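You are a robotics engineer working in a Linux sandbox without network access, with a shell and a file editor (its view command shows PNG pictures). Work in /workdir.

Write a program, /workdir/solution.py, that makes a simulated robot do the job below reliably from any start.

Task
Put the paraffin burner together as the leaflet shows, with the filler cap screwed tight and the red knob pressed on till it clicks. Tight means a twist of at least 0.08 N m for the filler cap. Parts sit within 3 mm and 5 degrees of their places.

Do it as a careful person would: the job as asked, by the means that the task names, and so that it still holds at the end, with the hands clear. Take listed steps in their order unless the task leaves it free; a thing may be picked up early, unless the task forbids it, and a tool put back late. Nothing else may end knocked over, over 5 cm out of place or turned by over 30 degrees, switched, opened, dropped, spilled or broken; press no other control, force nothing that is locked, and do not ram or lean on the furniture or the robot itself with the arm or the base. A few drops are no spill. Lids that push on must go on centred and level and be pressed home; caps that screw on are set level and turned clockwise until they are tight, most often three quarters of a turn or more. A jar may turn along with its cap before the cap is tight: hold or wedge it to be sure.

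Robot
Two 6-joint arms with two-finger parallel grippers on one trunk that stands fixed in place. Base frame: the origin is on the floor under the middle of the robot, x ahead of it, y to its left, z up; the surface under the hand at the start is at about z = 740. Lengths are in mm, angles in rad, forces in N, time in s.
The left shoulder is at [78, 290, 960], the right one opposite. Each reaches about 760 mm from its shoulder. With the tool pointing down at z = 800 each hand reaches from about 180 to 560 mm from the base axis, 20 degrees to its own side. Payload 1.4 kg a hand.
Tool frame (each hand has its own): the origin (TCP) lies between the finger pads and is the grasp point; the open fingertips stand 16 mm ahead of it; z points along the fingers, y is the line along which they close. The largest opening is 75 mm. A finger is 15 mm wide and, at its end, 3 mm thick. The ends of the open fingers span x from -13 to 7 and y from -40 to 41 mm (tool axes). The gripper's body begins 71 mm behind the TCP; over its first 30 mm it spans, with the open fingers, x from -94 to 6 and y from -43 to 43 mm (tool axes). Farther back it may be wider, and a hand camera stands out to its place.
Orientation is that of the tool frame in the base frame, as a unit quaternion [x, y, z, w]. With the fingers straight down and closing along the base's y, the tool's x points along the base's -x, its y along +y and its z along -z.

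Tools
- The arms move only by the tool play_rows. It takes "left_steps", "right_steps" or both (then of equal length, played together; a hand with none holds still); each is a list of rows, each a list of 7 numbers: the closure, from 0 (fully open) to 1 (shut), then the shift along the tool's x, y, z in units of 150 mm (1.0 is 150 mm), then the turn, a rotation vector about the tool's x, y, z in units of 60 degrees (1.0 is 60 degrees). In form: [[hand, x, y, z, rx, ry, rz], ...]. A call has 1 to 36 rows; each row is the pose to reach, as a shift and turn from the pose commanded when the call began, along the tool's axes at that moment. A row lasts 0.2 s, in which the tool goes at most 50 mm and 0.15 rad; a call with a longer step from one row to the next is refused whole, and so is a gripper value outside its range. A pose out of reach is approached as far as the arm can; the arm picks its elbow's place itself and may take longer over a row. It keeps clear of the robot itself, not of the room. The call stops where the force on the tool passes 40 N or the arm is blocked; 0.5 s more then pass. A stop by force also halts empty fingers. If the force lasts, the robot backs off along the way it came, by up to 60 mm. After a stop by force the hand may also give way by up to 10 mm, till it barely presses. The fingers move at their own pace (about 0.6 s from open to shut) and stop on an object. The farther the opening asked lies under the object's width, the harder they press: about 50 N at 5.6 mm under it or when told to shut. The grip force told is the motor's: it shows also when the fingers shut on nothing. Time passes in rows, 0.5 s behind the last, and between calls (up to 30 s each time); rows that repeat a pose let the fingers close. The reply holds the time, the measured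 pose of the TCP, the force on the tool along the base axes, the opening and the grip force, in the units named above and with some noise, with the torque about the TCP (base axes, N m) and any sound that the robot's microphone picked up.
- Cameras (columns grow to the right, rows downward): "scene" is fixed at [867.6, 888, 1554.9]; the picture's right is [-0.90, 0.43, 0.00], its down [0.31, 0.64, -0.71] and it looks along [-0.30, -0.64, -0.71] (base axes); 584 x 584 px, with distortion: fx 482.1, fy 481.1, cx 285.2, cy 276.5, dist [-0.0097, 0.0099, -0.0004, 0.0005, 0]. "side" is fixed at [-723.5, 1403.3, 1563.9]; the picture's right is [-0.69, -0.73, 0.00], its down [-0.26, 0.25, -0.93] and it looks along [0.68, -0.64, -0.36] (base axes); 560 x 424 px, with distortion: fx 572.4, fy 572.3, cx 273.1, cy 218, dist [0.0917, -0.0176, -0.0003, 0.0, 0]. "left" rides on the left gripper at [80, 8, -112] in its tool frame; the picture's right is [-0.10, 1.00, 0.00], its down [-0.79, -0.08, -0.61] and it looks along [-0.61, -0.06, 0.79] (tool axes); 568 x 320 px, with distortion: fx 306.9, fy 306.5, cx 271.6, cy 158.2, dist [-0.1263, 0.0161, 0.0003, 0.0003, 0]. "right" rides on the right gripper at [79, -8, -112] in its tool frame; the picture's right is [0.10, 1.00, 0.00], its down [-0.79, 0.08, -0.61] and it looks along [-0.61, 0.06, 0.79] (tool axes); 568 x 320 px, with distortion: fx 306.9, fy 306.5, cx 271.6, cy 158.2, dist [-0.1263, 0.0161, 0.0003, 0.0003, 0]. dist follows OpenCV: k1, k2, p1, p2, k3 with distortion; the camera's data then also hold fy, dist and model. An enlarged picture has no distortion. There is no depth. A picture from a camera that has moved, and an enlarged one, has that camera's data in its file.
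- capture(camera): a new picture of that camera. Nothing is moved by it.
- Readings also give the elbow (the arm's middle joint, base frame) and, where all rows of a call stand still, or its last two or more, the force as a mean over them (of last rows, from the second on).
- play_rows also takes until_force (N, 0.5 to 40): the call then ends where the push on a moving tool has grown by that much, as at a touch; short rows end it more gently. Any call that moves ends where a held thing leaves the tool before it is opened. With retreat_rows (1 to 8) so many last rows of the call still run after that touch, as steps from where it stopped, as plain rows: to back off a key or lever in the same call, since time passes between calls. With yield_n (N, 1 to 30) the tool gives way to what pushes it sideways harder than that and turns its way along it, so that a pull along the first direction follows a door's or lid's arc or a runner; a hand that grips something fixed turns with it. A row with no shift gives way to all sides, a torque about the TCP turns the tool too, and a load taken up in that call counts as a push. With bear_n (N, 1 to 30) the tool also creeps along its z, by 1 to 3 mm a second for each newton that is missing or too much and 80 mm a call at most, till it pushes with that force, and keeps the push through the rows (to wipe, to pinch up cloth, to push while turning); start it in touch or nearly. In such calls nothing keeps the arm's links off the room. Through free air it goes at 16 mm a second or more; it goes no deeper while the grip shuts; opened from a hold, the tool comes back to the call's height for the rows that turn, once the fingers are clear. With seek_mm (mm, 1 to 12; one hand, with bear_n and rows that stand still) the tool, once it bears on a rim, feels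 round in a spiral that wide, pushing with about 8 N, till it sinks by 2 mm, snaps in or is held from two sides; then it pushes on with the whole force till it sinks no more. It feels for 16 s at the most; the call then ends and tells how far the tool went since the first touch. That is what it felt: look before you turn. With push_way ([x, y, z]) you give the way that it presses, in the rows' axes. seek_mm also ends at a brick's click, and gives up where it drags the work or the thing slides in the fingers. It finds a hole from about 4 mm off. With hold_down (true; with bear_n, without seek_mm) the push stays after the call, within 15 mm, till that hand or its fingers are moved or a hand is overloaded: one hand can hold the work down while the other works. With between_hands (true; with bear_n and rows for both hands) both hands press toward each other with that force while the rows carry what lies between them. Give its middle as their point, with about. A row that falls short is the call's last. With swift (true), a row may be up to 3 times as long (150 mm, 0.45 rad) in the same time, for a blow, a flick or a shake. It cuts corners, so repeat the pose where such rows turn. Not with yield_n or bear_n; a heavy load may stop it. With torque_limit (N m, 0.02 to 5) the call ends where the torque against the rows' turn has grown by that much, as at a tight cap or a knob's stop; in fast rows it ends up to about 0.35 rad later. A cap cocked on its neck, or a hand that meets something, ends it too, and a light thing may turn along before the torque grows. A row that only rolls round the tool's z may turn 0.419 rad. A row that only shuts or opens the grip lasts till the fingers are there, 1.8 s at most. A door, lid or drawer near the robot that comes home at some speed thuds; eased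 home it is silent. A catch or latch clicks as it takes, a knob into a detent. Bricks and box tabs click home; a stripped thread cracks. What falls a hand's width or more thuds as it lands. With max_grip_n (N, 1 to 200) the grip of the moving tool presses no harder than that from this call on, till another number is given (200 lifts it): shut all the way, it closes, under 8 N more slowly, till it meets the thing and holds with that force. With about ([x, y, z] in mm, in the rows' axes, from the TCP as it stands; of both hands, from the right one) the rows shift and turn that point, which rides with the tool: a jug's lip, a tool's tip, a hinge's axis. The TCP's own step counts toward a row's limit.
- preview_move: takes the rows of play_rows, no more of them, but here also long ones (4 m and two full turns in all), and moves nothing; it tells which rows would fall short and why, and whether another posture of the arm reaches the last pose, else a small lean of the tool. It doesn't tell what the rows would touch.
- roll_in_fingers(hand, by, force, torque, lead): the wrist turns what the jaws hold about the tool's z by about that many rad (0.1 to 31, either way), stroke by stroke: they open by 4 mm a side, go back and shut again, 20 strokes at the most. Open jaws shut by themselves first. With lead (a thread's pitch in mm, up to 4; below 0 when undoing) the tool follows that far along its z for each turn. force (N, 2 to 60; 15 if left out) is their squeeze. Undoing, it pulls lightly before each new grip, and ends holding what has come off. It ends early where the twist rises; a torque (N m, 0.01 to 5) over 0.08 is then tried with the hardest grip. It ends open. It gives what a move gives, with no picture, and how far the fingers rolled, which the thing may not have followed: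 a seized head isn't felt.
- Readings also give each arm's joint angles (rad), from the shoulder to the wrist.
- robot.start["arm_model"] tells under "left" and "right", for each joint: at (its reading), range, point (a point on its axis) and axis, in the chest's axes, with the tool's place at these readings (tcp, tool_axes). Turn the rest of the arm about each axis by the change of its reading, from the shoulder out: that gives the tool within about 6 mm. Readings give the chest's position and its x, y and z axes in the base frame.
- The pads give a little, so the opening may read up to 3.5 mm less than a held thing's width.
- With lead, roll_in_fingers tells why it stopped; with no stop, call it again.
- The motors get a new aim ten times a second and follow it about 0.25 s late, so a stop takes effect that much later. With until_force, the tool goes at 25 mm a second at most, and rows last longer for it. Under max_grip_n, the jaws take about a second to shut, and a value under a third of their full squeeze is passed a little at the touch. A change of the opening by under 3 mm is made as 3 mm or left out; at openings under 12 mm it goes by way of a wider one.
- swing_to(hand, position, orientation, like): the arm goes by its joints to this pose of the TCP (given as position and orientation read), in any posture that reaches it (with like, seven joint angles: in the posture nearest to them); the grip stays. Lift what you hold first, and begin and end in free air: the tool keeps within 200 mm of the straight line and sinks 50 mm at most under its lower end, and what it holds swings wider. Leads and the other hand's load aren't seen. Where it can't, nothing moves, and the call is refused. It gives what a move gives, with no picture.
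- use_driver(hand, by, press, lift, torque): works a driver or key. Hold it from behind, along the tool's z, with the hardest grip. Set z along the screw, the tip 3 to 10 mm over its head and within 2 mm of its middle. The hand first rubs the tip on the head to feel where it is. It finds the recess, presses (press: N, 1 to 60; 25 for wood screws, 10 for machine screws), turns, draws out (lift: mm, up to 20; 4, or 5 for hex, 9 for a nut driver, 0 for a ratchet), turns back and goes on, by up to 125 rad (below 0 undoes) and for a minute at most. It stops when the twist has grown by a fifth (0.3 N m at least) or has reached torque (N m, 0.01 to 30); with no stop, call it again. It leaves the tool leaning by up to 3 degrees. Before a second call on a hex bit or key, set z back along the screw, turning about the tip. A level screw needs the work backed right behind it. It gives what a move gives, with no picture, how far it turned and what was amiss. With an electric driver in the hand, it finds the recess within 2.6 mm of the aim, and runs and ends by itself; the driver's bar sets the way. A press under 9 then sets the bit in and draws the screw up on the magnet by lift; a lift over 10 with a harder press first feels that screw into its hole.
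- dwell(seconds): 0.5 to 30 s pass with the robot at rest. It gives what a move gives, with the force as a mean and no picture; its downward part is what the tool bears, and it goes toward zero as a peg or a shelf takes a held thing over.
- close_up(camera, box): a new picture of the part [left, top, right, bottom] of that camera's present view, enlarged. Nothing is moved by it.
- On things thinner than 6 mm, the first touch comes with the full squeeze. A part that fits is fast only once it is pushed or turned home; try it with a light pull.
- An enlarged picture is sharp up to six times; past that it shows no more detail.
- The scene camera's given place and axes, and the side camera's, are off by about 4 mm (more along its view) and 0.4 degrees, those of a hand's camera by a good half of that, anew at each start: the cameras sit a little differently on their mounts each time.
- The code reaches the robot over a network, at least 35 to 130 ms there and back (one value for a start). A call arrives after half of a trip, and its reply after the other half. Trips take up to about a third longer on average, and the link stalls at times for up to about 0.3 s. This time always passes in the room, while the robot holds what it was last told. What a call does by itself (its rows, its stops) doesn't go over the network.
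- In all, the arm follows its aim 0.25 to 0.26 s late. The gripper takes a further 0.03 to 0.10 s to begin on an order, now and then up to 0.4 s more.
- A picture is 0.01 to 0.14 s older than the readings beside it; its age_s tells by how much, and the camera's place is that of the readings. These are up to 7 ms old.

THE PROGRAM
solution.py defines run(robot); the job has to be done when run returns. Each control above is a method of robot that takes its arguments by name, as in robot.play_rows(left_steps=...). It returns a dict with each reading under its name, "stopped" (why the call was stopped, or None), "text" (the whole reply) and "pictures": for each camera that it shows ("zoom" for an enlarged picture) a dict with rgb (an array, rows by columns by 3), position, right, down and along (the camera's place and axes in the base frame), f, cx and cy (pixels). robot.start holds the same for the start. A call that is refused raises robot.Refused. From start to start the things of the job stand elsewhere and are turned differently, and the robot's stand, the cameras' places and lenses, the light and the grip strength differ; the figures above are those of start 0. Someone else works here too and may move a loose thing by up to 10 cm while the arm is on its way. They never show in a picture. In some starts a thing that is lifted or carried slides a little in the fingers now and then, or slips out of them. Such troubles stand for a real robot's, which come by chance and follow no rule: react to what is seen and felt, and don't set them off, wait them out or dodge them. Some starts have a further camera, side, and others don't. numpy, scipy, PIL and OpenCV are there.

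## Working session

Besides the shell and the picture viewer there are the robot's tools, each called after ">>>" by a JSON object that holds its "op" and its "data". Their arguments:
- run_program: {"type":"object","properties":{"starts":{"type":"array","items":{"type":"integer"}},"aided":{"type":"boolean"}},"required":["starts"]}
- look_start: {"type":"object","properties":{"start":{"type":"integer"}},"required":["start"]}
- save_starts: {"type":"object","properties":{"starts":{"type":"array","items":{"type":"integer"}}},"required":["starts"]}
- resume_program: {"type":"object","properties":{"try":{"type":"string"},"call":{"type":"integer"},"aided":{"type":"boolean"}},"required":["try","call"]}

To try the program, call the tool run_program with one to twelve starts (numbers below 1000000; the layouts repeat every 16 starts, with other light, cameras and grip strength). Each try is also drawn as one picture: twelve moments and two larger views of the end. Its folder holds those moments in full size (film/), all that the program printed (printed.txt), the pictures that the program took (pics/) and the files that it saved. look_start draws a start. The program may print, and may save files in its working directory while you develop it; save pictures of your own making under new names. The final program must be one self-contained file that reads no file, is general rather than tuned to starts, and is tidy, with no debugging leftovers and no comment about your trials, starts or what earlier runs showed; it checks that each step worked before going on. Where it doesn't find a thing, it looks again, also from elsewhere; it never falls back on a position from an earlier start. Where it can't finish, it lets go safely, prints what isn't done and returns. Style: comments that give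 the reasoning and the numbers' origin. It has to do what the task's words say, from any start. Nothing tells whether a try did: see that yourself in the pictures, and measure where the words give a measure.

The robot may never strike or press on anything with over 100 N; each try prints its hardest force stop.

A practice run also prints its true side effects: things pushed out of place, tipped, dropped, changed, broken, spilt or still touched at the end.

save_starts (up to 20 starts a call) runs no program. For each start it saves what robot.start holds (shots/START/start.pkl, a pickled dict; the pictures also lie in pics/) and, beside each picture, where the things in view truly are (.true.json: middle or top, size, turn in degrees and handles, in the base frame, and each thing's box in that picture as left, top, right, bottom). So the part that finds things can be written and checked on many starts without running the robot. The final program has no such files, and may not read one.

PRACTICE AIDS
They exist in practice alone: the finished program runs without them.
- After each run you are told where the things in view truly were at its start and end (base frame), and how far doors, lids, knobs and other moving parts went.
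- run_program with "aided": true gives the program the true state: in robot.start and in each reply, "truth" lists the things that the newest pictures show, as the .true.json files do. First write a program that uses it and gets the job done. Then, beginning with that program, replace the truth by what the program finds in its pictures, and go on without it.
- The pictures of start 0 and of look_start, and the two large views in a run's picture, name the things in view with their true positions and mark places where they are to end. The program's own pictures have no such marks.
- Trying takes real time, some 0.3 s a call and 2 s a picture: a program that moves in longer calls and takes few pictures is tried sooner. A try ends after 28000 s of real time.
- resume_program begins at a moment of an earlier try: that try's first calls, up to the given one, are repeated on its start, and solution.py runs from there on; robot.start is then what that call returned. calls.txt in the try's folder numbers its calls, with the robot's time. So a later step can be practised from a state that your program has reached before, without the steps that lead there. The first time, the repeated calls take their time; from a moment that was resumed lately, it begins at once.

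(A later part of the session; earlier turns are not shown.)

```bash
cd /workdir; cat src/h_hands.py src/i_job.py
```

```text
# ---------------------------------------------------------------- taking and setting down

class Hands(Lookout):
    """Choosing grips, picking parts up and setting them down."""

    def placing(self, arm, part, hold, T, lift, opening):
        """The least risky way to have a part, held so, stand at T and be raised by lift: its cost and the part's pose."""
        if part.round:
            turns = [pose(T[:3, 3], yawed(arm.bearing(T[:3, 3]) + swing)) for swing in SWINGS]
        else:
            turns = [T @ pose(R=yawed(np.radians(a))) for a in FINS]
        best, body, before = (np.inf, None), hand_balls(opening), part.T
        part.T = T
        for P in turns:
            G = P @ inv(hold)
            # Swung aside or leaning far, the hand sees less of the work and the wrist gives more.
            cost = 0.8 * wrap(heading_of(G[:, 1]) - np.pi / 2 - arm.bearing(G[:3, 3])) ** 2 + (pitch_of(G) - 0.15) ** 2
            if cost < best[0]:
                cost += self.room.risk(arm, [G, raised(G, lift)] + [backed(G, d) for d in (12, 25, 40, 55)], body)
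                best = min(best, (cost, P), key=lambda choice: choice[0])
        part.T = before
        return best

    def taking(self, arm, part, hold, T):
        return self.placing(arm, part, hold, T, 25 if part.slot is None else 40, part.opening)

    def seat(self, part):
        return self.tank.T @ pose(part.seat)

    def over(self, part):
        """How far above its seat a part passes 20 mm over what is round the seat."""
        solids = self.tank.shape.solids
        near = np.linalg.norm(solids[:, :2] - part.seat[:2], axis=1) - solids[:, 6] < part.corners[-1, 0] + 5
        return (solids[near, 2] + solids[near, 5]).max() + 20 - part.seat[2]

    def mounting(self, arm, part, hold):
        return self.placing(arm, part, hold, self.seat(part), self.over(part), part.ajar)

    def spots(self, part):
        """Free places on the table, among the things that stand on it and between the part and the tank."""
        middle = (part.T[:3, 3] + self.tank.T[:3, 3]) / 2
        points = lattice([450, 450, 0], 30) + [*middle[:2], self.calibration.table]
        room = self.room.distances(points + 20 * UP, 0, [part])[2:].min(0) - part.corners[-1, 0]
        edge = (points[:, :2] @ self.room.rim[:, :2].T + self.room.rim[:, 2]).max(1)
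        reach = np.array([np.linalg.norm(points[:, :2] - arm.chain.base[:2], axis=1) for arm in self.arms])
        scores = 1000 - np.abs(reach - 400).max(0) + 2 * np.minimum(room, 100)
        return points[peaks(scores * (room > 45) * (edge < -10 - part.corners[-1, 0]), points, 70, 10)]

    def plan(self, parts):
        """For the handiest of some like parts: cost, part, arm, hold and the spot to pass it on at, if it needs one."""
        ways = [(arm, hold) for arm in self.arms for hold in parts[0].holds()]
        mounts = np.array([self.mounting(arm, parts[0], hold)[0] for arm, hold in ways])
        takes = np.array([[self.taking(arm, part, hold, part.T)[0] for arm, hold in ways] for part in parts])
        n, k = np.unravel_index(np.argmin(takes + mounts), takes.shape)
        best = (takes[n, k] + mounts[k], parts[n], *ways[k], None)
        n = np.argmin(takes.min(1))
        part, takes = parts[n], takes[n]
        detour = 7.0      # for being handled twice
        for spot in self.spots(part) if best[0] > takes.min() + mounts.min() + detour else ():
            S = pose(spot, part.T[:3, :3])
            there = np.array([self.placing(arm, part, hold, S, 25, part.opening)[0] if worth else np.inf for (arm, hold), worth
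                              in zip(ways, (takes < takes.min() + 3) | (mounts < mounts.min() + 3))])
            k = np.argmin(takes + there)
            best = min(best, (takes[k] + there[k] + (there + mounts).min() + detour, part, *ways[k], S), key=lambda way: way[0])
        say("plan", part.name, best[0], best[2].name, np.degrees(pitch_of(inv(best[3]))), None if best[4] is None else best[4][:2, 3], "takes", takes.min(), "mounts", mounts.min())
        if best[0] == np.inf:
            raise Trouble("no hand can bring the %s to its place" % part.name)
        return best

    def back_off(self, arm, distance):
        """Draw a hand straight back, as far as its reach allows."""
        for T in (backed(arm.T, d) for d in np.arange(distance, 0, -10)):
            if arm.margin(T) > 0.01:
                return arm.go(T)

    def moved_away(self, thing):
        whole = self.holder if thing in self.legs and thing.slot is not None else thing
        whole.lose(whole.T[:3, 3])
        for leg in self.legs:
            if whole is self.holder and leg.slot is not None:
                leg.T = None
        raise Trouble("the %s isn't where it was" % whole.name)

    def review(self, arm, part):
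        """Make sure that what stood near a part still stands there, as far as it shows."""
        wide = self.look(arm)
        for thing in [self.holder] + self.parts:
            if thing.T is not None and thing is not part and not (thing in self.legs and thing.slot is not None):
                others, wide.hiders = wide.hiders, {each: T for each, T in wide.hiders.items() if each is not thing}
                shown = len(wide.edges(thing.shape, thing.T, 4.0)[0]) / (len(wide.edges(thing.shape, thing.T, 4.0, True)[0]) + 1)
                clear = wide.unhidden(thing.outline(thing.T)).mean()
                wide.hiders = others
                if np.linalg.norm(thing.T[:3, 3] - part.T[:3, 3]) < 150 + thing.size and shown * clear > 0.75:
                    T = self.measure(arm, thing, thing.T, 20)
                    self.moved_away(thing) if T is None else self.found(thing, T)

    def take(self, arm, part, hold):
        """Pick a standing part up."""
        seen = None
        for swing in (0, 0.7, -0.7):
            if seen is None and self.face(arm, apply(part.T, part.grip), swing, 0.2, 220 + part.size, [part]):
                seen = self.measure(arm, part, part.T, 20)
        if seen is None:
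            self.moved_away(part)
        part.T = seen
        self.review(arm, part)
        cost, P = self.taking(arm, part, hold, part.T)
        if cost == np.inf or not self.travel(arm, backed(P @ inv(hold), 55), part.opening):
            raise Trouble("there is no way to the " + part.name)
        part.T = P
        for distance in (55, 0, 0):
            seen = self.measure(arm, part, part.T, 10 if distance else 5)
            if seen is None and not distance:
                if part.T is P:
                    self.back_off(arm, 55)
                    self.moved_away(part)
                break
            part.T = part.T if seen is None else seen
            G = pose(apply(part.T, part.grip), level(part.T)[:3, :3]) @ pose(-part.grip) @ inv(hold)
            say("grasp miss", twist_between(G, arm.T) * [1, 1, 1, 57, 57, 57])
            if distance:
                arm.glide(G)
            elif (np.abs(twist_between(G, arm.T)[:3]) > [3.0, 1.5, 3.0]).any():
                arm.settle(G)
            else:
                break
        arm.fingers(0, max_grip_n=part.squeeze)
        say("width", arm.width, arm.reply[arm.name + "_grasp_force"], twist_between(G, arm.T) * [1, 1, 1, 57, 57, 57])
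        if not part.fills(arm.width):
            arm.fingers(part.opening)
            self.back_off(arm, 55)
            self.moved_away(part)
        # The pads centre the part and stand it square to themselves.
        hold = inv(arm.T) @ part.T
        point = apply(hold, part.grip) * [1, 0, 1]
        R = rot(np.cross(hold[:3, 1], [0, np.sign(hold[1, 1]), 0])) @ hold[:3, :3]
        lift = 25 if part.slot is None else 40
        arm.load, arm.hold, part.T, part.slot = part, pose(point - R @ part.grip, R), None, None
        arm.go(raised(arm.T, lift), lag=arm.lag, stride=6.0)
        self.check_load(arm)

    def check_load(self, arm):
        """Give a part up for lost when the fingers have shut on nothing."""
        part = arm.load
        if part and not part.fills(arm.width):
            arm.load = None
            part.lose(arm.T[:3, 3])
            raise Trouble("the %s slipped out of the fingers" % part.name)

    def let_go(self, arm):
        """Ease off, open and draw back; tells where the part was left."""
        part, P = arm.load, arm.T @ arm.hold
        arm.go(arm.T)
        arm.fingers(part.ajar)
        arm.load = None
        self.back_off(arm, 55)
        return P

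    def set_down(self, arm, S):
        """Stand what a hand holds on the table."""
        part, other = arm.load, self.room.other(arm)
        cost, S = self.placing(arm, part, arm.hold, S, 25, part.opening)
        if cost == np.inf or not self.travel(arm, raised(S, 25) @ inv(arm.hold)):
            raise Trouble("there is no way to set the %s down" % part.name)
        self.check_load(arm)
        self.face(other, apply(arm.T @ arm.hold, part.middle), 0, 0.6, 300)
        self.sight_load(arm, part)
        arm.glide(raised(S, 4) @ inv(arm.hold))
        arm.settle(raised(S, 4) @ inv(arm.hold))
        say("set down hover", twist_between(S, arm.T @ arm.hold) * [1, 1, 1, 57, 57, 57])
        arm.shift(-UP * ((arm.T @ arm.hold)[2, 3] - S[2, 3] + 7), stride=2.5)
        say("set down", twist_between(S, arm.T @ arm.hold) * [1, 1, 1, 57, 57, 57], arm.force, arm.lag * 1000)
        self.check_load(arm)
        self.found(part, level(self.let_go(arm)))

    def sight_load(self, arm, part):
        """Measure how a part lies in the fingers: by the hand's own camera, and for its lean by the other's too."""
        P = arm.T @ arm.hold
        views = [self.look(each, part.outline(P), 16) for each in (arm, self.room.other(arm))]
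        for view in views:
            view.hiders.pop(part)
        cov = spread([3, 1.5, 3], [0.7, 3], 0.01 if part.round else 1.0, part.grip)
        own = locate(views[:1], part.shape, P, [8, 2, 8], cov)
        far = locate(views[1:], part.shape, own.T, 12, spread(10, 2, 0.01 if part.round else 1.0, part.grip), grain=1.2)
        if far.support > 0.3:
            views[1].T = pose(apply(own.T, part.grip) - apply(far.T, part.grip)) @ views[1].T
            own = refine(views, part.shape, own.T, P, cov)
        note("load " + part.name, views, [(part.shape, own.T)], own.support, own.count, far.support, twist_between(P, own.T) * [1, 1, 1, 57, 57, 57])
        if own.support > 0.3:
            arm.hold = inv(arm.T) @ own.T


# ---------------------------------------------------------------- the job

class Job(Hands):
    """Putting the parts onto the tank: one hand brings a part, the other one watches from the side."""

    def watch(self, arm, point, across=None):
        """Bring the idle hand to see a point of the burner, square to the other camera's heading if it can."""
        swing = 0 if across is None else wrap(across - arm.chain.side * np.pi / 2 - arm.bearing(point))
        return self.face(arm, point, np.clip(swing, -0.6, 0.6), 0.5, 330 if across is None else 230, [self.tank] * (across is None))

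    def check_tank(self, arm):
        """Measure the tank anew: it is light, and someone may have moved it."""
        for swing in (0, 0.6, -0.6):
            if self.face(arm, apply(self.tank.T, [0, 0, 60]), swing, 0.5, 330, [self.tank]) and self.sight_tank(arm):
                return
        raise Trouble("the tank doesn't show")

    def sight(self, arm, part, reach):
        """Where a held part is, against the tank in the same two pictures; what the arms read wrong drops out."""
        pivot, radius = np.r_[part.seat[:2], part.mouth], part.corners[-1, 0] + 6
        below = apply(self.tank.T, [pivot + [*around(radius, a), z] for a in (0, 90, 180, 270) for z in (0, -25)])
        points = np.vstack([part.outline(arm.T @ arm.hold), below])
        views, tool, info = [], None, []
        for each in (arm, self.room.other(arm)):
            view = self.look(each, points, reach + 4)
            view.hiders.pop(self.tank)
            fit = locate([view], self.tank.shape, self.tank.T, reach, spread(3.0, 0.3, 0.5, pivot), grain=max(0.8, reach / 12))
            info += [fit.support, fit.count, apply(fit.T, pivot) - apply(self.tank.T, pivot)]
            if fit.support > 0.25 and fit.count > 60:
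                view.T = self.tank.T @ inv(fit.T) @ view.T
                view.hiders.pop(part)
                view.hiders[self.tank] = self.tank.T
                views.append(view)
                tool = view.T @ inv(arm.mount) if each is arm else tool
            else:
                note("no tank", [view], [(self.tank.shape, fit.T)], *info)
        if not views:
            raise Trouble("the tank isn't where it was")
        cov = spread([3, 1.5, 3], [0.7, 3], 0.01 if part.round else 1.0, part.grip)
        fit = locate(views, part.shape, (arm.T if tool is None else tool) @ arm.hold, [reach, 2 if tool is not None else reach, reach], cov)
        rel = inv(self.tank.T) @ fit.T
        note('sight ' + part.name, views, [(self.tank.shape, self.tank.T), (part.shape, fit.T)], *info, '| part', fit.support, fit.count, 'dhold', None if tool is None else twist_between(arm.hold, inv(tool) @ fit.T) * [1, 1, 1, 57, 57, 57])
        say('    off', rel[:3, 3] - pivot, 'tilt', np.degrees(rel[:2, 2]), 'sd', np.sqrt(np.diag(fit.cov)) * [1, 1, 1, 57, 57, 57] if fit.count else None)
        if fit.support < 0.2:
            raise Trouble("the %s doesn't show in the fingers" % part.name)
        if tool is not None:
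            arm.hold = inv(tool) @ fit.T
        return fit.T

    def align(self, arm, part, S):
        """Bring a held part to 4 mm over the mouth of its seat; gives the error of the arm's readings there."""
        H = raised(S, part.mouth - part.seat[2] + 4)
        P = self.sight(arm, part, 12)
        arm.glide(H @ inv(P) @ arm.T)
        for again in (True, True, True, False):
            self.check_load(arm)
            P = self.sight(arm, part, 4)
            H = pose(H[:3, 3], level(P)[:3, :3]) if part.round else H
            miss = twist_between(H, P)
            if not again or np.hypot(*miss[:2]) < 1.0 and np.linalg.norm(miss[3:]) < 0.02:
                return P @ inv(arm.T @ arm.hold)
            arm.settle(H @ inv(P) @ arm.T)

    def insert(self, arm, part, S, error):
        """Lower an aligned part into its seat and press it home; False if it won't go."""
        depth = part.mouth - part.seat[2]

        def height():
            self.check_load(arm)
            rel = inv(self.seat(part)) @ error @ arm.T @ arm.hold
            say('    at', rel[:3, 3], 'tilt', np.degrees(rel[:2, 2]), 'F', arm.force, 'dq', arm.lag * 1000, 'w', arm.width)
            return rel[2, 3]

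        def lower(to, slack):
            """Aim 4 mm beyond, as the joints stick; a part that stands on the rim is led round till it drops in."""
            arm.shift(-UP * (height() - to + 4), stride=2.5 if to else 4.0)
            T = arm.tool(arm.chain.joints(arm.command))
            for radius in (2, 3.5, 5):
                if height() < to + slack:
                    return True
                arm.go(*[pose([*around(radius, a), -radius]) @ T for a in np.arange(0, 720, 45)], T)
            return height() < to + slack

        # The knob's spring and the cap's thread begin some mm into the mouth.
        if not lower(depth - min(depth, 8), 6.0 if part.shape in (KNOB, CAP) else 5.0):
            return False
        if depth > 12:
            lower(0, 3.0)
        T = arm.tool(arm.q)
        for force in (6, 12, 18, 24, 30, 36) if part.shape is KNOB else (5, 10, 18, 28):
            arm.go(T, lag=arm.yielding(force), stride=6)
            home = height() < (7.5 if part.shape is CAP else 2.5)
            if "snap" in arm.reply["text"] or "click" in arm.reply["text"] if part.shape is KNOB else home:
                return True
            if force == 10:
                # It may have slid in the fingers instead.
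                error = self.sight(arm, part, 8) @ inv(arm.T @ arm.hold)
                if height() < (7.5 if part.shape is CAP else 2.5):
                    return True
        return False

    def mount(self, arm, part):
        """Put the part in a hand onto the burner."""
        other = self.room.other(arm)
        self.check_tank(other)
        cost, S = self.mounting(arm, part, arm.hold)
        if cost == np.inf or not self.travel(arm, raised(S, self.over(part)) @ inv(arm.hold)):
            raise Trouble("there is no way to bring the %s to its place" % part.name)
        self.check_load(arm)
        self.watch(other, apply(self.tank.T, [*part.seat[:2], part.mouth + 4]), heading_of(arm.T[:, 1]) - np.pi / 2)
        error = self.align(arm, part, S)
        if not self.insert(arm, part, S, error):
            arm.go(raised(arm.T, self.over(part) - (inv(S) @ error @ arm.T @ arm.hold)[2, 3]))
            raise Trouble("the %s won't go into its place" % part.name)
        P = self.let_go(arm)
        if part.shape is CAP:
            self.screw(arm, part, apply(P, part.grip))
        fit = self.inspect(part)
        self.tank.shape, part.done = self.tank.shape + part.shape.at(*part.seat), True

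    def inspect(self, part):
        """A part's pose against its seat, as both hands see it."""
        S, views = self.seat(part), []
        for arm in self.arms:
            view = self.look(arm, part.outline(S), 20)
            view.hiders.pop(self.tank)
            fit = locate([view], self.tank.shape + part.shape.at(*part.seat), self.tank.T, 6, spread(3.0, 0.3, 0.5, part.seat))
            if fit.support > 0.25:
                view.T, view.hiders[self.tank] = self.tank.T @ inv(fit.T) @ view.T, self.tank.T
                views.append(view)
        fit = locate(views, part.shape, S, [3, 3, 15], spread([2, 2, 8], 2, 0.01))
        rel = inv(S) @ fit.T
        if views: note('after ' + part.name, views, [(self.tank.shape, self.tank.T), (part.shape, fit.T)], fit.support, fit.count, rel[:3, 3], np.degrees(rel[:2, 2]))
        say('TRUTH', truth_rel(self.robot, part))
        return fit

    def screw(self, arm, part, centre):
        """Turn the cap clockwise, stroke by stroke, till the twist has stopped two strokes in a row."""
        bearing, swings, body = arm.bearing(centre), np.radians(np.arange(-120, 121, 8)), hand_balls(part.ajar)
        choices = []
        for pitch in PITCHES:
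            free = [self.room.risk(arm, [G, backed(G, 25), backed(G, 50)], body) < 12
                    for G in (pinch(centre, bearing + swing, pitch, False) for swing in swings)]
            runs = [run for run in np.split(np.arange(len(free)), np.flatnonzero(np.diff(free)) + 1) if free[run[0]]]
            choices += [(len(run) - 12 * abs(pitch), pitch, swings[run[0]], swings[run[-1]]) for run in runs if len(run) > 4]
        if not choices:
            raise Trouble("there is no room to turn the filler cap")
        _, pitch, low, high = max(choices)
        say("screw", np.degrees([pitch, low, high]))
        stroke = [pinch(centre, bearing + swing, pitch, False) for swing in np.linspace(high, low, int((high - low) / 0.1) + 1)]
        turned, stops, away = 0.0, 0, True
        while stops < 2 and turned < 22:      # the thread is two turns long
            if away:
                if not self.travel(arm, backed(stroke[0], 50), part.ajar):
                    raise Trouble("there is no way to the filler cap")
                arm.glide(stroke[0])
            else:
                arm.go(*stroke[::-2], stroke[0])
            arm.fingers(0, max_grip_n=25)
            before = arm.T
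            away = not arm.go(*stroke, lag=arm.yielding(4), torque_limit=0.2)
            gained = (heading_of(before[:, 1]) - heading_of(arm.T[:, 1]) + 0.5) % (2 * np.pi) - 0.5
            turned, stops = turned + gained, (stops + 1 if gained < 0.7 else 1) if away else 0
            say('stroke', np.degrees(gained), arm.stop, 'z', arm.T[:3, 3] - before[:3, 3], 'M', arm.reply[arm.name + '_moment'], 'F', arm.force, 'dq', arm.lag * 1000, 'w', arm.width)
            arm.go(arm.T)
            arm.fingers(part.ajar)
            if away or turned >= 22:
                self.back_off(arm, 50)

    def step(self, part):
        """One move toward having a part in its place."""
        for arm in self.arms:
            self.check_load(arm)
        holding = [arm for arm in self.arms if arm.load]
        if holding:
            return self.mount(holding[0], part)
        if any(thing.missing for thing in [self.holder] + self.parts):
            for arm in self.arms:
                self.back_off(arm, self.calibration.table + 200 - arm.T[2, 3])
            self.search()
        like = [each for each in self.parts if each.shape is part.shape and each.T is not None]
        if not like:
            raise Trouble("the %s is nowhere to be seen" % part.name)
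        _, source, arm, hold, spot = self.plan(like)
        source.T, source.slot, source.missing, part.T, part.slot, part.missing = part.T, part.slot, part.missing, source.T, source.slot, source.missing
        self.take(arm, part, hold)
        if spot is not None:
            self.set_down(arm, spot)

    def assemble(self):
        self.calibrate()
        self.search()
        # The far legs first, so that no hand has to reach over one.
        base = min((arm.chain.base for arm in self.arms), key=lambda base: np.linalg.norm(base - self.tank.T[:3, 3]))
        for leg, seat in zip(self.legs, sorted((leg.seat for leg in self.legs), key=lambda seat: -np.linalg.norm(apply(self.tank.T, seat) - base))):
            leg.seat = seat
        for part in self.parts:
            troubles = 0
            for _ in range(16):
                try:
                    self.step(part)
                except Trouble as trouble:
                    troubles += 1
                    print("At the %s: %s." % (part.name, trouble))
                    say("TROUBLE", part.name, trouble)
                if part.done or troubles > 5:
                    break
            if not part.done:
                return


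def run(robot):
    job = Job(robot)
    try:
        job.assemble()
    except Trouble as trouble:
        print("Given up: %s." % trouble)
    for arm in job.arms:
        job.park(arm)
    left = [part.name for part in job.parts if not part.done]
    print("Not in place: %s." % ", ".join(left) if left else "The burner is put together.")
```

```bash
cd /workdir; cat src/g_eyes.py src/d_cal.py; cat exp/dbg.py; cat mk.sh lg.sh ins.py
```

```text
# ---------------------------------------------------------------- looking

def level(T):
    return pose(T[:3, 3], yawed(heading_of(T[:, 0])))


def spins(step, span=np.pi):
    return [pose(R=yawed(a)) for a in np.arange(-int(span / step), int(span / step) + 1) * step]


def make_parts():
    """The parts in the leaflet's order."""
    return [Part("knob", KNOB, (-0.55, 0.88, 0.05), (*SPINDLE, 61), 72.3, (0, 0, 11.5), 25.8, 40),
            Part("filler cap", CAP, (-0.8, -0.05, 0.15), (*NECK, 57), 69, (0, 0, 11), 31.6, 20),
            Part("wick", WICK, (-0.25, 0, 0), (0, 0, 55), 94, (0, 0, 30), 38, 20),
            Part("collar", COLLAR, (-0.72, 0.11, -0.5), (0, 0, 55), 99, (0, 0, 13), 59.6, 20),
            Part("narrow tube", NARROW, (-0.65, 0.06, 0), (0, 0, 94), 103, (0, 0, 48), 29.4, 20),
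            Part("wide tube", WIDE, (-0.35, 0, 0.02), (0, 0, 83), 91, (0, 0, 62), 50.8, 20),
            Part("jacket", JACKET, (-1.1, -0.02, 0.09), (0, 0, 77), 163, (0, 0, 62), 59.6, 20),
            Part("spreader", SPREADER, (-0.55, 0.03, 0.08), (0, 0, 150), 160, (0, 0, 22), 14, 20),
            *[Part("leg", LEG, (-0.2, 0, 0), (*socket, 55), 79, (0, 0, 108), 12.8, 20) for socket in SOCKETS],
            Part("pot stand", STAND, (-1.08, -0.03, 0.11), (0, 0, 182), 194, (48, 0, 15), 5.3, 60)]


class Lookout:
    """Both arms with what they know of the table: travelling and looking."""
    # Where each hand looks for things, as heading (outward) and distance from its base; the later laps only if need be.
    LAPS = [{"left": [(-0.6, 400), (0.1, 400), (0.8, 400)], "right": [(-0.65, 400), (-0.1, 400)]},
            {"left": [(1.5, 420), (1.5, 150), (0.7, 200), (-0.2, 200)], "right": [(-0.5, 240), (-0.1, 600), (-0.6, 640)]},
            {"left": [(-0.6, 650), (0.0, 650), (0.6, 620), (2.1, 330)], "right": [(0.1, 300), (-1.0, 450)]}]

    def __init__(self, robot):
        self.robot, self.calibration = robot, Calibration()
        self.arms = [Arm(robot, name, self.calibration) for name in ("left", "right")]
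        self.tank, self.leaflet, self.parts = Thing("tank", TANK), Thing("leaflet", LEAFLET), make_parts()
        self.holder = Thing("leg holder", HOLDER, (-0.2, 0.1, -0.13))
        self.legs = [part for part in self.parts if part.shape is LEG]
        for leg, slot in zip(self.legs, SLOTS):
            leg.slot, leg.missing = slot, False       # they are found with their holder
        self.room = Room(self.arms, [self.tank, self.leaflet, self.holder] + self.parts)
        self.album = []       # wide views of the table, for a search

    def look(self, arm, points=None, border=8.0, bare=False):
        """A view from a hand, with both hands masked and all things known to hide what is behind them."""
        view = arm.picture(points, border)
        for box in TRUNK.boxes():
            view.mask(box)
        for each in self.arms:
            for hull in hand_hulls(each.width):
                view.mask(apply(each.T, hull), 2.0 if each is arm else 3.0)
            if each.load:
                view.hiders[each.load] = each.T @ each.hold
        view.hiders.update({thing: thing.T for thing in self.room.things if thing.T is not None and not bare})
        return view

    def park(self, arm):
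        """Out of the way, high in front of its own shoulder."""
        return self.travel(arm, pose(arm.chain.base + yawed(0.1) @ [235, 0, 65], tool_axes(0.1, 0.15)), polite=False)

    def travel(self, arm, goal, opening=None, polite=True):
        """Go to a pose by a free way; the other arm makes room if need be. False if there is no way."""
        if arm.margin(goal) < 0.01:
            return False
        other = self.room.other(arm)
        polite = polite and not other.load
        for last_try in (not polite, True):
            arm.sync()
            body = arm.body() if opening is None else np.vstack([arm.body(), arm.body(opening)])
            free = self.room.gaps(arm, [arm.joints(goal)], body)[-1, 0] > (40 if polite else 10)
            way = self.room.route(arm, goal, body) if free else None
            if way:
                arm.opening = arm.opening if opening is None else opening
                if arm.play(arm.steps(way, 30.0)):
                    return True
                if arm.stop != "out of reach":
                    raise Trouble("the %s arm was stopped on its way: %s" % (arm.name, arm.stop))
            if last_try:
                return False
            self.park(other)

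    def face(self, arm, point, swing, pitch, distance, skip=()):
        """Bring a hand's camera to see a point, as nearly as can be at this swing, pitch and distance."""
        choices = np.stack(np.meshgrid(np.arange(-6, 7) * 0.2, np.arange(-2, 8) * 0.15, np.arange(150, 700, 35)), -1).reshape(-1, 3)
        cost = np.linalg.norm((choices - [swing, pitch, distance]) / [0.5, 0.3, 90], axis=1)
        body, lens, tries = arm.body(), arm.mount[:3, 3], 0
        for s, p, d in choices[np.argsort(cost)]:
            R = tool_axes(arm.bearing(point) + s, p)
            # 24 degrees off the tool's axis is the middle of what the fingers leave free.
            T = pose(point - R @ (lens + d * np.array([-np.sin(0.42), 0, np.cos(0.42)])), R)
            if (arm.margin(T) > 0.08 and arm.joints(T)[2] > BENT and self.room.gaps(arm, [arm.joints(T)], body).min() > 30
                    and self.room.in_sight(arm, apply(T, lens), point, skip)):
                tries += 1
                if self.travel(arm, T, None if arm.load else OPEN, polite=False):
                    return True
                if tries > 4:
                    break
        return False

    def face_table(self, arm, heading, distance):
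        point = np.r_[arm.chain.base[:2] + distance * yawed(heading * arm.chain.side)[:2, 0], TABLE + 20]
        return self.face(arm, point, 0, 0.15, 450, self.room.things)

    def spot_tank(self, arm, centre, reach):
        """Seek the tank within reach mm of centre, with no trust in the calibration; a view of it and its fit there.

        Its creases are faint and the pot stand's rings look much like them, so its green outline is sought first.
        """
        heights = [pose(z * UP) for z in (-40, -20, 0, 20, 40)]
        found = sweep([self.look(arm, bare=True).green()], TANK_ROUGH, np.r_[centre[:2], TABLE], reach, 3.0, heights)
        for _, T in best_apart(found, 120, 2):
            view = self.look(arm, apply(T, Thing("", TANK).corners), 25, bare=True)
            green, away = view.green(), T[:3, 3] - view.T[:3, 3]
            variants = [pose(s * away, rot(w)) for s in (-0.1, 0, 0.1) for w in lattice([0.09, 0.09, 0], 0.05)]
            T = locate([green], TANK_ROUGH, pose(T[:3, 3]), 24, spread(20, 4, 0.01), variants, 3.0, 4).T
            tilts = [pose(55 * UP, rot(w)) @ pose(-55 * UP) for w in lattice([0.05, 0.05, 0], 0.05)]
            fit = locate([view], self.tank.shape, T, 6, spread(20, 4, 10), [a @ b for a in tilts for b in spins(0.07)], 3.0, 4)
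            note("spot tank", [view], [(TANK, fit.T)], fit.support, fit.count)
            if fit.support > 0.35 and fit.count > 150:
                return view, fit
        return None, None

    def sight_tank(self, arm):
        """Measure the tank from where a hand is, for the calibration; also where it has been moved to."""
        known, fit = self.tank.T is not None, None
        if known and self.calibration.count(arm):
            view = self.look(arm, self.tank.outline(self.tank.T), 30)
            view.hiders.pop(self.tank)
            fit = locate([view], self.tank.shape, self.tank.T, 27, spread(30, 5, 10), spins(0.05, 0.06), 3.0)
            note("cal", [view], [(TANK, fit.T)], fit.support, fit.count)
        if not (fit and fit.support > 0.35 and fit.count > 150):
            view, fit = self.spot_tank(arm, *((self.tank.T[:3, 3], 220) if known else (arm.T[:3, 3], 650)))
        if fit:
            # The sockets look the same from three sides; only neck and spindle tell these apart.
            fit = max((refine([view], self.tank.shape, fit.T @ V, fit.T @ V, spread(20, 4, 10)) for V in spins(2 * np.pi / 3)),
                      key=lambda each: (each.support - 0.3) * each.count)
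        if not (fit and self.calibration.update(arm, inv(view.T) @ fit.T, fit.cov)):
            return False
        self.tank.T, self.tank.missing = self.calibration.tank(), False
        DBG.setdefault('sightings', []).append((arm.name, arm.q, arm.given_mount, inv(view.T) @ fit.T, fit.cov))
        self.room.claim(self.tank.outline(self.tank.T))
        say("tank", self.tank.T[:3, 3], heading_of(self.tank.T[:, 0]), self.calibration.places, self.calibration.cost)
        return True

    def calibrate(self):
        """Each hand sees the tank from several sides; that gives its joints' offsets."""
        self.room.floor = TABLE + 150     # over the legs, the tallest parts, for as long as nothing is known
        if not any(self.sight_tank(arm) for arm in self.arms):
            places = [(arm, place) for lap in self.LAPS for arm in self.arms for place in lap[arm.name]]
            if not any(self.face_table(arm, *place) and self.sight_tank(arm) for arm, place in places):
                raise Trouble("the tank is nowhere to be seen")
        for arm in self.arms:
            for view in ((0, 0.3, 290), (0.8, 0.2, 290), (0, 0.75, 380), (-0.8, 0.2, 290), (0, -0.1, 260)):
                if self.face(arm, apply(self.tank.T, [0, 0, 60]), *view, [self.tank]) and self.sight_tank(arm):
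                    self.album.append(self.look(arm))
            self.park(arm)

    def measure(self, arm, thing, T, reach, turn=0.06):
        """A thing's pose within reach mm and turn rad of T, from an enlarged picture; None if it doesn't show there."""
        inside = [leg for leg in self.legs if thing is self.holder and leg.slot is not None]
        whole = Thing(thing.name, sum((LEG.at(*leg.slot) for leg in inside), thing.shape))
        view = self.look(arm, whole.outline(T), reach + 4)
        for each in [thing] + inside:
            view.hiders.pop(each, None)
        grain, eye = np.clip(reach / 15, 0.8, 1.5), apply(inv(T), view.T[:3, 3])
        variants = [pose(eye * nearer) @ V for nearer in (-0.025, 0, 0.025) for V in spins(grain / 50, 0 if thing.round else turn)]
        if 0 < len(inside) < 3:
            variants += [V @ pose(R=yawed(np.pi)) for V in variants]
        cov = spread([reach, reach, 3.0], 1.0 if thing.shape is LEG else 0.3, 0.01 if thing.round else 20)
        fit = locate([view], whole.shape, T, [reach, reach, 0], cov, variants, grain, 5)
        unlike = thing.unlike([view], fit.T)
        note("see " + thing.name, [view], [(whole.shape, fit.T)], fit.support, fit.count, unlike, fit.T[:3, 3] - T[:3, 3], reach)
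        if fit.support < 0.32 or fit.count < 40:      # 0.4 to 0.8 of a thing's edges show; chance gives up to 0.25
            return None
        return fit.T if thing.shape is LEG else level(fit.T)

    def found(self, thing, T):
        thing.T, thing.missing = raised(T, self.calibration.table - T[2, 3]), False
        self.room.claim(thing.outline(T))
        for leg in self.legs:
            if thing is self.holder and leg.slot is not None:
                leg.T = thing.T @ pose(leg.slot)

    def brush_up(self):
        """Bring the album up to date with the calibration and with what is known to stand in front of what."""
        for view in self.album:
            view.T, view.cache = view.arm.camera(view.q), {}
            view.hiders.update({thing: thing.T for thing in self.room.things if thing.T is not None})
            if self.leaflet.T is not None:
                view.mask(apply(self.leaflet.T, PAGE), 3.0)

    def find_leaflet(self):
        """It faces the robot from behind the tank; it is only sought so as not to be knocked over."""
        centre = self.tank.T[:3, 3]
        variants = [pose(R=yawed(heading_of(centre) - np.pi / 2)) @ V for V in spins(0.08, 0.9)]
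        found = [guess for guess in best_apart(sweep(self.album, LEAFLET, centre, 500, 8.0, variants), 100, 20)
                 if self.room.vacant(self.leaflet, guess[1])]
        fits = [(score, refine(self.album, LEAFLET, T, T, spread([15, 15, 1], 0.1, 4), (12, 8, 5, 3, 2), 6.0)) for score, T in found[:4]]
        score, fit = max(fits, key=lambda pair: pair[0] + pair[1].support, default=(0, Fit(None)))
        say("leaflet", [(round(s, 2), round(f.support, 2), f.T[:2, 3].round()) for s, f in fits])
        if score + fit.support > 0.5:
            self.leaflet.T, self.leaflet.missing = level(fit.T), False
            note("leaflet", sorted(self.album, key=lambda v: -len(v.edges(LEAFLET, fit.T, 6.0)[0]))[:2], [(LEAFLET, fit.T)])

    def find(self, thing, centre, reach):
        """Seek a standing thing in the album, by its edges and its colour; make sure of it from close by."""
        shape, grain, variants = {STAND: (STAND_RINGS, 4.0, spins(1, 0)), HOLDER: (HOLDER, 5.0, spins(0.2, 1.5))}.get(
            thing.shape, (thing.shape, 3.0, spins(1, 0)))
        found = sweep(self.album, shape, np.r_[centre[:2], self.calibration.table], reach, grain, variants)
        found = [(score - 0.06 * thing.unlike(self.album, T), T) for score, T in best_apart(found, 8 * grain, 100)
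                 if self.room.vacant(thing, T)]
        for score, T in best_apart(found, 30, 4):
            point = apply(T, thing.middle)
            arms = sorted(self.arms, key=lambda arm: np.linalg.norm(point - arm.chain.base) + 1000 * bool(arm.load))
            say("guess", thing.name, score, T[:2, 3])
            for arm in arms:
                if self.face(arm, point, 0, 0.3, 300 + thing.size):
                    T = self.measure(arm, thing, T, 30, 0.3 if thing is self.holder else np.pi / 3)
                    if T is not None and self.room.vacant(thing, T):
                        return self.found(thing, T)
                    break

    def search(self):
        """Find all that is missing: round where it last was, then all over the table."""
        order = sorted([self.holder] + self.parts, key=lambda thing: -thing.size)     # small ones may pass for bits of large ones
        self.room.floor = self.calibration.table + 150
        for thing in order:
            if thing.missing and thing.last is not None:
                for arm in self.arms:
                    for swing in (-0.6, 0, 0.6) if np.linalg.norm(thing.last - arm.chain.base) < 850 else ():
                        if self.face(arm, thing.last, swing, 0.2, 420, self.room.things):
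                            self.album.append(self.look(arm))
                    self.park(arm)
                self.brush_up()
                self.find(thing, thing.last, 170)
        for lap in self.LAPS:
            if any(thing.missing for thing in order):
                for arm in self.arms:
                    self.album += [self.look(arm) for place in lap[arm.name] if self.face_table(arm, *place)]
                    self.park(arm)
                if self.leaflet.missing:
                    self.brush_up()
                    self.find_leaflet()
                for thing in order:
                    if thing.missing:
                        self.brush_up()
                        self.find(thing, [350, 150], 750)
        self.room.floor, self.album = self.calibration.table, []


# ---------------------------------------------------------------- calibration

class Calibration:
    """What the readings don't know, by least squares over sightings of the tank from the hands.

    Unknowns: for each arm six joint offsets, the camera's seat and the base's seat (six each); the table's z; and
    x, y and turn of the tank for each place where it has stood.
    """
    PLAY = np.radians([0.16, 0.04, 0.04, 0.06, 0.06, 0.06])      # the gears' play, new at every pose
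    # The task's figures: 2 to 6 degrees at the hand (mostly the wrist's), 2 mm and 0.2 degrees at the camera.
    ARM_DOUBT = np.r_[np.radians([0.8] * 3 + [2.5] * 3), [2.5] * 3, np.radians([0.2] * 3), [8] * 3, np.radians([0.5] * 3)]
    SURPRISE = 30.0       # a cost that six degrees of freedom all but never reach by chance

    def __init__(self):
        self.x = np.r_[np.zeros(36), TABLE]
        self.sightings, self.places, self.cost = [], [], 0.0      # places: which one each sighting shows; -1 if false

    @property
    def table(self):
        return self.x[36]

    def tank(self, place=None, x=None):
        x = self.x if x is None else x
        at = 37 + 3 * (max(self.places) if place is None else place)
        return pose(x[[at, at + 1, 36]], yawed(x[at + 2]))

    def count(self, arm):
        return sum(s[0] is arm and place >= 0 for s, place in zip(self.sightings, self.places))

    def linearise(self, sighting, x):
        """The tank's pose by one sighting, how it changes with the arm's unknowns, and the sighting's weight."""
        arm, q, seen, cov = sighting
        own = x[arm.slots]
        base = arm.footing(own)
        tool, points, axes = arm.chain.frames(q + own[:6])
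        camera = base @ tool @ moved(arm.given_mount, own[6:12])
        P = camera @ seen

        def carried(F):
            """P's twist when the frame F that it rides on is moved along its own axes."""
            R = P[:3, :3].T @ F[:3, :3]
            return np.block([[R, np.cross(R.T, -apply(inv(P), F[:3, 3])).T], [np.zeros((3, 3)), R]])
        joints = np.array([carried(base @ pose(p))[:, 3:] @ a for p, a in zip(points, axes)]).T
        play = joints * self.PLAY
        return P, np.c_[joints, carried(camera), carried(base @ pose(arm.chain.base))], \
            np.linalg.inv(play @ play.T + cov / 4 + spread(0.5, 0.03, 0.03))

    def solve(self, places, rounds):
        """Cost and unknowns if the sightings show these places."""
        x = np.r_[self.x[:37], np.zeros(3 * max(places) + 3)]
        expected = np.r_[np.zeros(36), TABLE, np.zeros(len(x) - 37)]
        prior = np.r_[self.ARM_DOUBT, self.ARM_DOUBT, 3.0, np.full(len(x) - 37, 1e6)] ** -2.0
        used = [(sighting, place) for sighting, place in zip(self.sightings, places) if place >= 0]
        for sighting, place in used:
            P = self.linearise(sighting, x)[0]
            x[37 + 3 * place:40 + 3 * place] = P[0, 3], P[1, 3], heading_of(P[:, 0])
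        for _ in range(rounds):
            H, g, cost = np.diag(prior), prior * (expected - x), prior @ (expected - x) ** 2
            for sighting, place in used:
                P, by_arm, W = self.linearise(sighting, x)
                miss, J = twist_between(P, self.tank(place, x)), np.zeros((6, len(x)))
                J[:, sighting[0].slots] = by_arm
                J[:3, [37 + 3 * place, 38 + 3 * place, 36]], J[3:, 39 + 3 * place] = -P[:3, :3].T, -P[2, :3]
                H, g, cost = H + J.T @ W @ J, g + J.T @ W @ miss, cost + miss @ W @ miss
            step = np.linalg.solve(H, g)
            x, cost = x + step, cost - step @ g
        return cost + self.SURPRISE * (0.6 * max(places) + places.count(-1)), x

    def update(self, arm, seen, cov):
        """Take in the tank's pose in the frame of an arm's camera; False if it can't be right."""
        self.sightings.append((arm, arm.q, seen, cov))
        places = self.places + [max(self.places + [0])]
        if self.solve(places, 3)[0] > self.cost + 0.5 * self.SURPRISE:
            # The tank may have been moved before one of the last sightings, or one of them may be false.
            choices = [places]
            for k in range(len(places))[-8:]:
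                choices.append(places[:k] + [max(places[:k] + [-1]) + 1] * (len(places) - k))
                choices.append(places[:k] + [-1] + places[k + 1:])
            places = min((c for c in choices if max(c) >= 0), key=lambda choice: self.solve(choice, 2)[0])
        self.places, (self.cost, self.x) = places, self.solve(places, 4)
        return places[-1] >= 0


# ---- dev only
import pickle, time
np.set_printoptions(precision=2, suppress=True, linewidth=200)
LOG = open('log.txt', 'w')
DBG = dict(n=0, t0=time.time(), robot=None, notes=[])
def say(*a):
    print('[%5.0f|%4.0f]' % (DBG.get('time', 0), time.time() - DBG['t0']), *[np.round(x, 2) if isinstance(x, (float, np.floating)) else x for x in a], flush=True, file=LOG)
def note(tag, views, items, *rest):
    DBG['n'] += 1
    say('#%d' % DBG['n'], tag, *rest)
    ims = []
    for view in views:
        im = (255 * (view.rgb[:, :, ::-1] / 255.) ** .7).astype(np.uint8)
        im[view.free == 0] = im[view.free == 0] // 2 + np.array([40, 0, 0], np.uint8)
        im = cv2.resize(im, None, fx=1.5, fy=1.5, interpolation=cv2.INTER_CUBIC)
        saved = view.hiders
        for k, (shape, T) in enumerate(items):
            view.hiders = {t: P for t, P in saved.items() if t.shape is not shape}
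            for u, v in (view.edges(shape, T, 2.0)[1] + .5) * 1.5 - .5:
                cv2.circle(im, (int(round(u * 4)), int(round(v * 4))), 3, [(255, 0, 255), (0, 255, 255), (255, 255, 0)][k % 3], -1, cv2.LINE_AA, 2)
        view.hiders = saved
        ims.append(im[::-1, ::-1] if im.shape[0] < im.shape[1] else im)
    im = np.ascontiguousarray(np.hstack(ims))
    cv2.putText(im, '%d %s' % (DBG['n'], tag), (5, 20), 0, .6, (0, 0, 255), 2)
    cv2.imwrite('n%03d.jpg' % DBG['n'], im, [cv2.IMWRITE_JPEG_QUALITY, 88])
    rec = dict(tag=tag, items=[(vars(s), T) for s, T in items], rest=rest,
               views=[dict(T=v.T, q=getattr(v, 'q', None), arm=getattr(getattr(v, 'arm', None), 'name', None), f=v.f, c=v.c, rgb=cv2.imencode('.png', v.rgb)[1], free=cv2.imencode('.png', v.free)[1], hiders=[(t.name, vars(t.shape), P) for t, P in v.hiders.items()]) for v in views])
    pickle.dump(rec, open('n%03d.pkl' % DBG['n'], 'wb'))
_read = Arm.read
def _logged(self, reply):
    _read(self, reply)
    DBG['time'] = reply['time']
    if 'truth' in reply: DBG['truth'] = reply['truth']
    extra = [l for l in reply['text'].split('\n') if l and not l.startswith(('left_', 'right_', 'time', 'chest', 'left joints', 'right joints'))]
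    if extra and reply['time'] > 0: say('  REPLY', self.name, extra)
Arm.read = _logged
NAMES = {'knob': 'wick knob', 'filler cap': 'filler cap', 'wick': 'burner wick', 'collar': 'burner collar', 'narrow tube': 'narrow flame tube', 'wide tube': 'wide flame tube', 'jacket': 'burner jacket', 'spreader': 'flame spreader', 'leg': 'burner leg', 'pot stand': 'pot stand', 'tank': 'paraffin burner tank', 'leg holder': 'leg holder'}
def tpose(t): return pose([t["centre"][0], t["centre"][1], t["foot_top_z"][0]], yawed(np.radians(t["yaw"] + (30 if "tank" in t["name"] or "stand" in t["name"] else 0))))
def from_truth(job, truth):
    left = list(truth)
    for thing in job.room.things:
        for t in left:
            if t['name'] == NAMES.get(thing.name):
                thing.T = tpose(t); left.remove(t); break
def truth_now(robot):
    r = robot.capture(camera='scene')
    return r.get('truth', [])
def truth_rel(robot, part):
    if 'truth' not in robot.start: return None
    tr = truth_now(robot); K = [tpose(t) for t in tr if 'tank' in t['name']]
    if not K: return None
    c = [(apply(inv(K[0]), [t['centre'][0], t['centre'][1], t['foot_top_z'][0]]) - part.seat, t.get('tilt')) for t in tr if t['name'] == NAMES[part.name]]
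    return min(c, key=lambda p: np.linalg.norm(p[0]), default=None), 'tank', K[0][:2, 3], round(np.degrees(heading_of(K[0][:, 0])))
#!/bin/sh
# usage: mk.sh extra files...   (library first)
cd /workdir
cat src/*.py "$@" > solution.py
python3 -m py_compile solution.py && rm -rf __pycache__
#!/bin/sh
# usage: lg.sh RUN pattern [width]
grep -E "$2" /workdir/runs/$1/log.txt | sed 's/np.float64//g; s/array//g; s/  */ /g; s/\[ /[/g; s/|[ 0-9]*\]/]/' | cut -c1-${3:-170}
import re,sys
for run in sys.argv[1:]:
    out=''
    for l in open(f'/workdir/runs/{run}/log.txt'):
        nums=lambda s:[float(x) for x in re.findall(r'-?\d+\.?\d*',s)]
        l=l[13:]
        if l.startswith('plan'): out+='\n'+' '.join(l.split()[1:]).split(' takes')[0].replace('None','')+':'
        elif l.strip().startswith('off'): out+=' o(%.1f,%.1f,%.0f)'%tuple(nums(l)[:3])
        elif l.strip().startswith('at'):
            t=' (%.1f,%.1f,%.0f)'%tuple(nums(l)[:3])
            if not out.endswith(t): out+=t
        elif 'TROUBLE' in l: out+=' TROUBLE'
    print(run,out)
```

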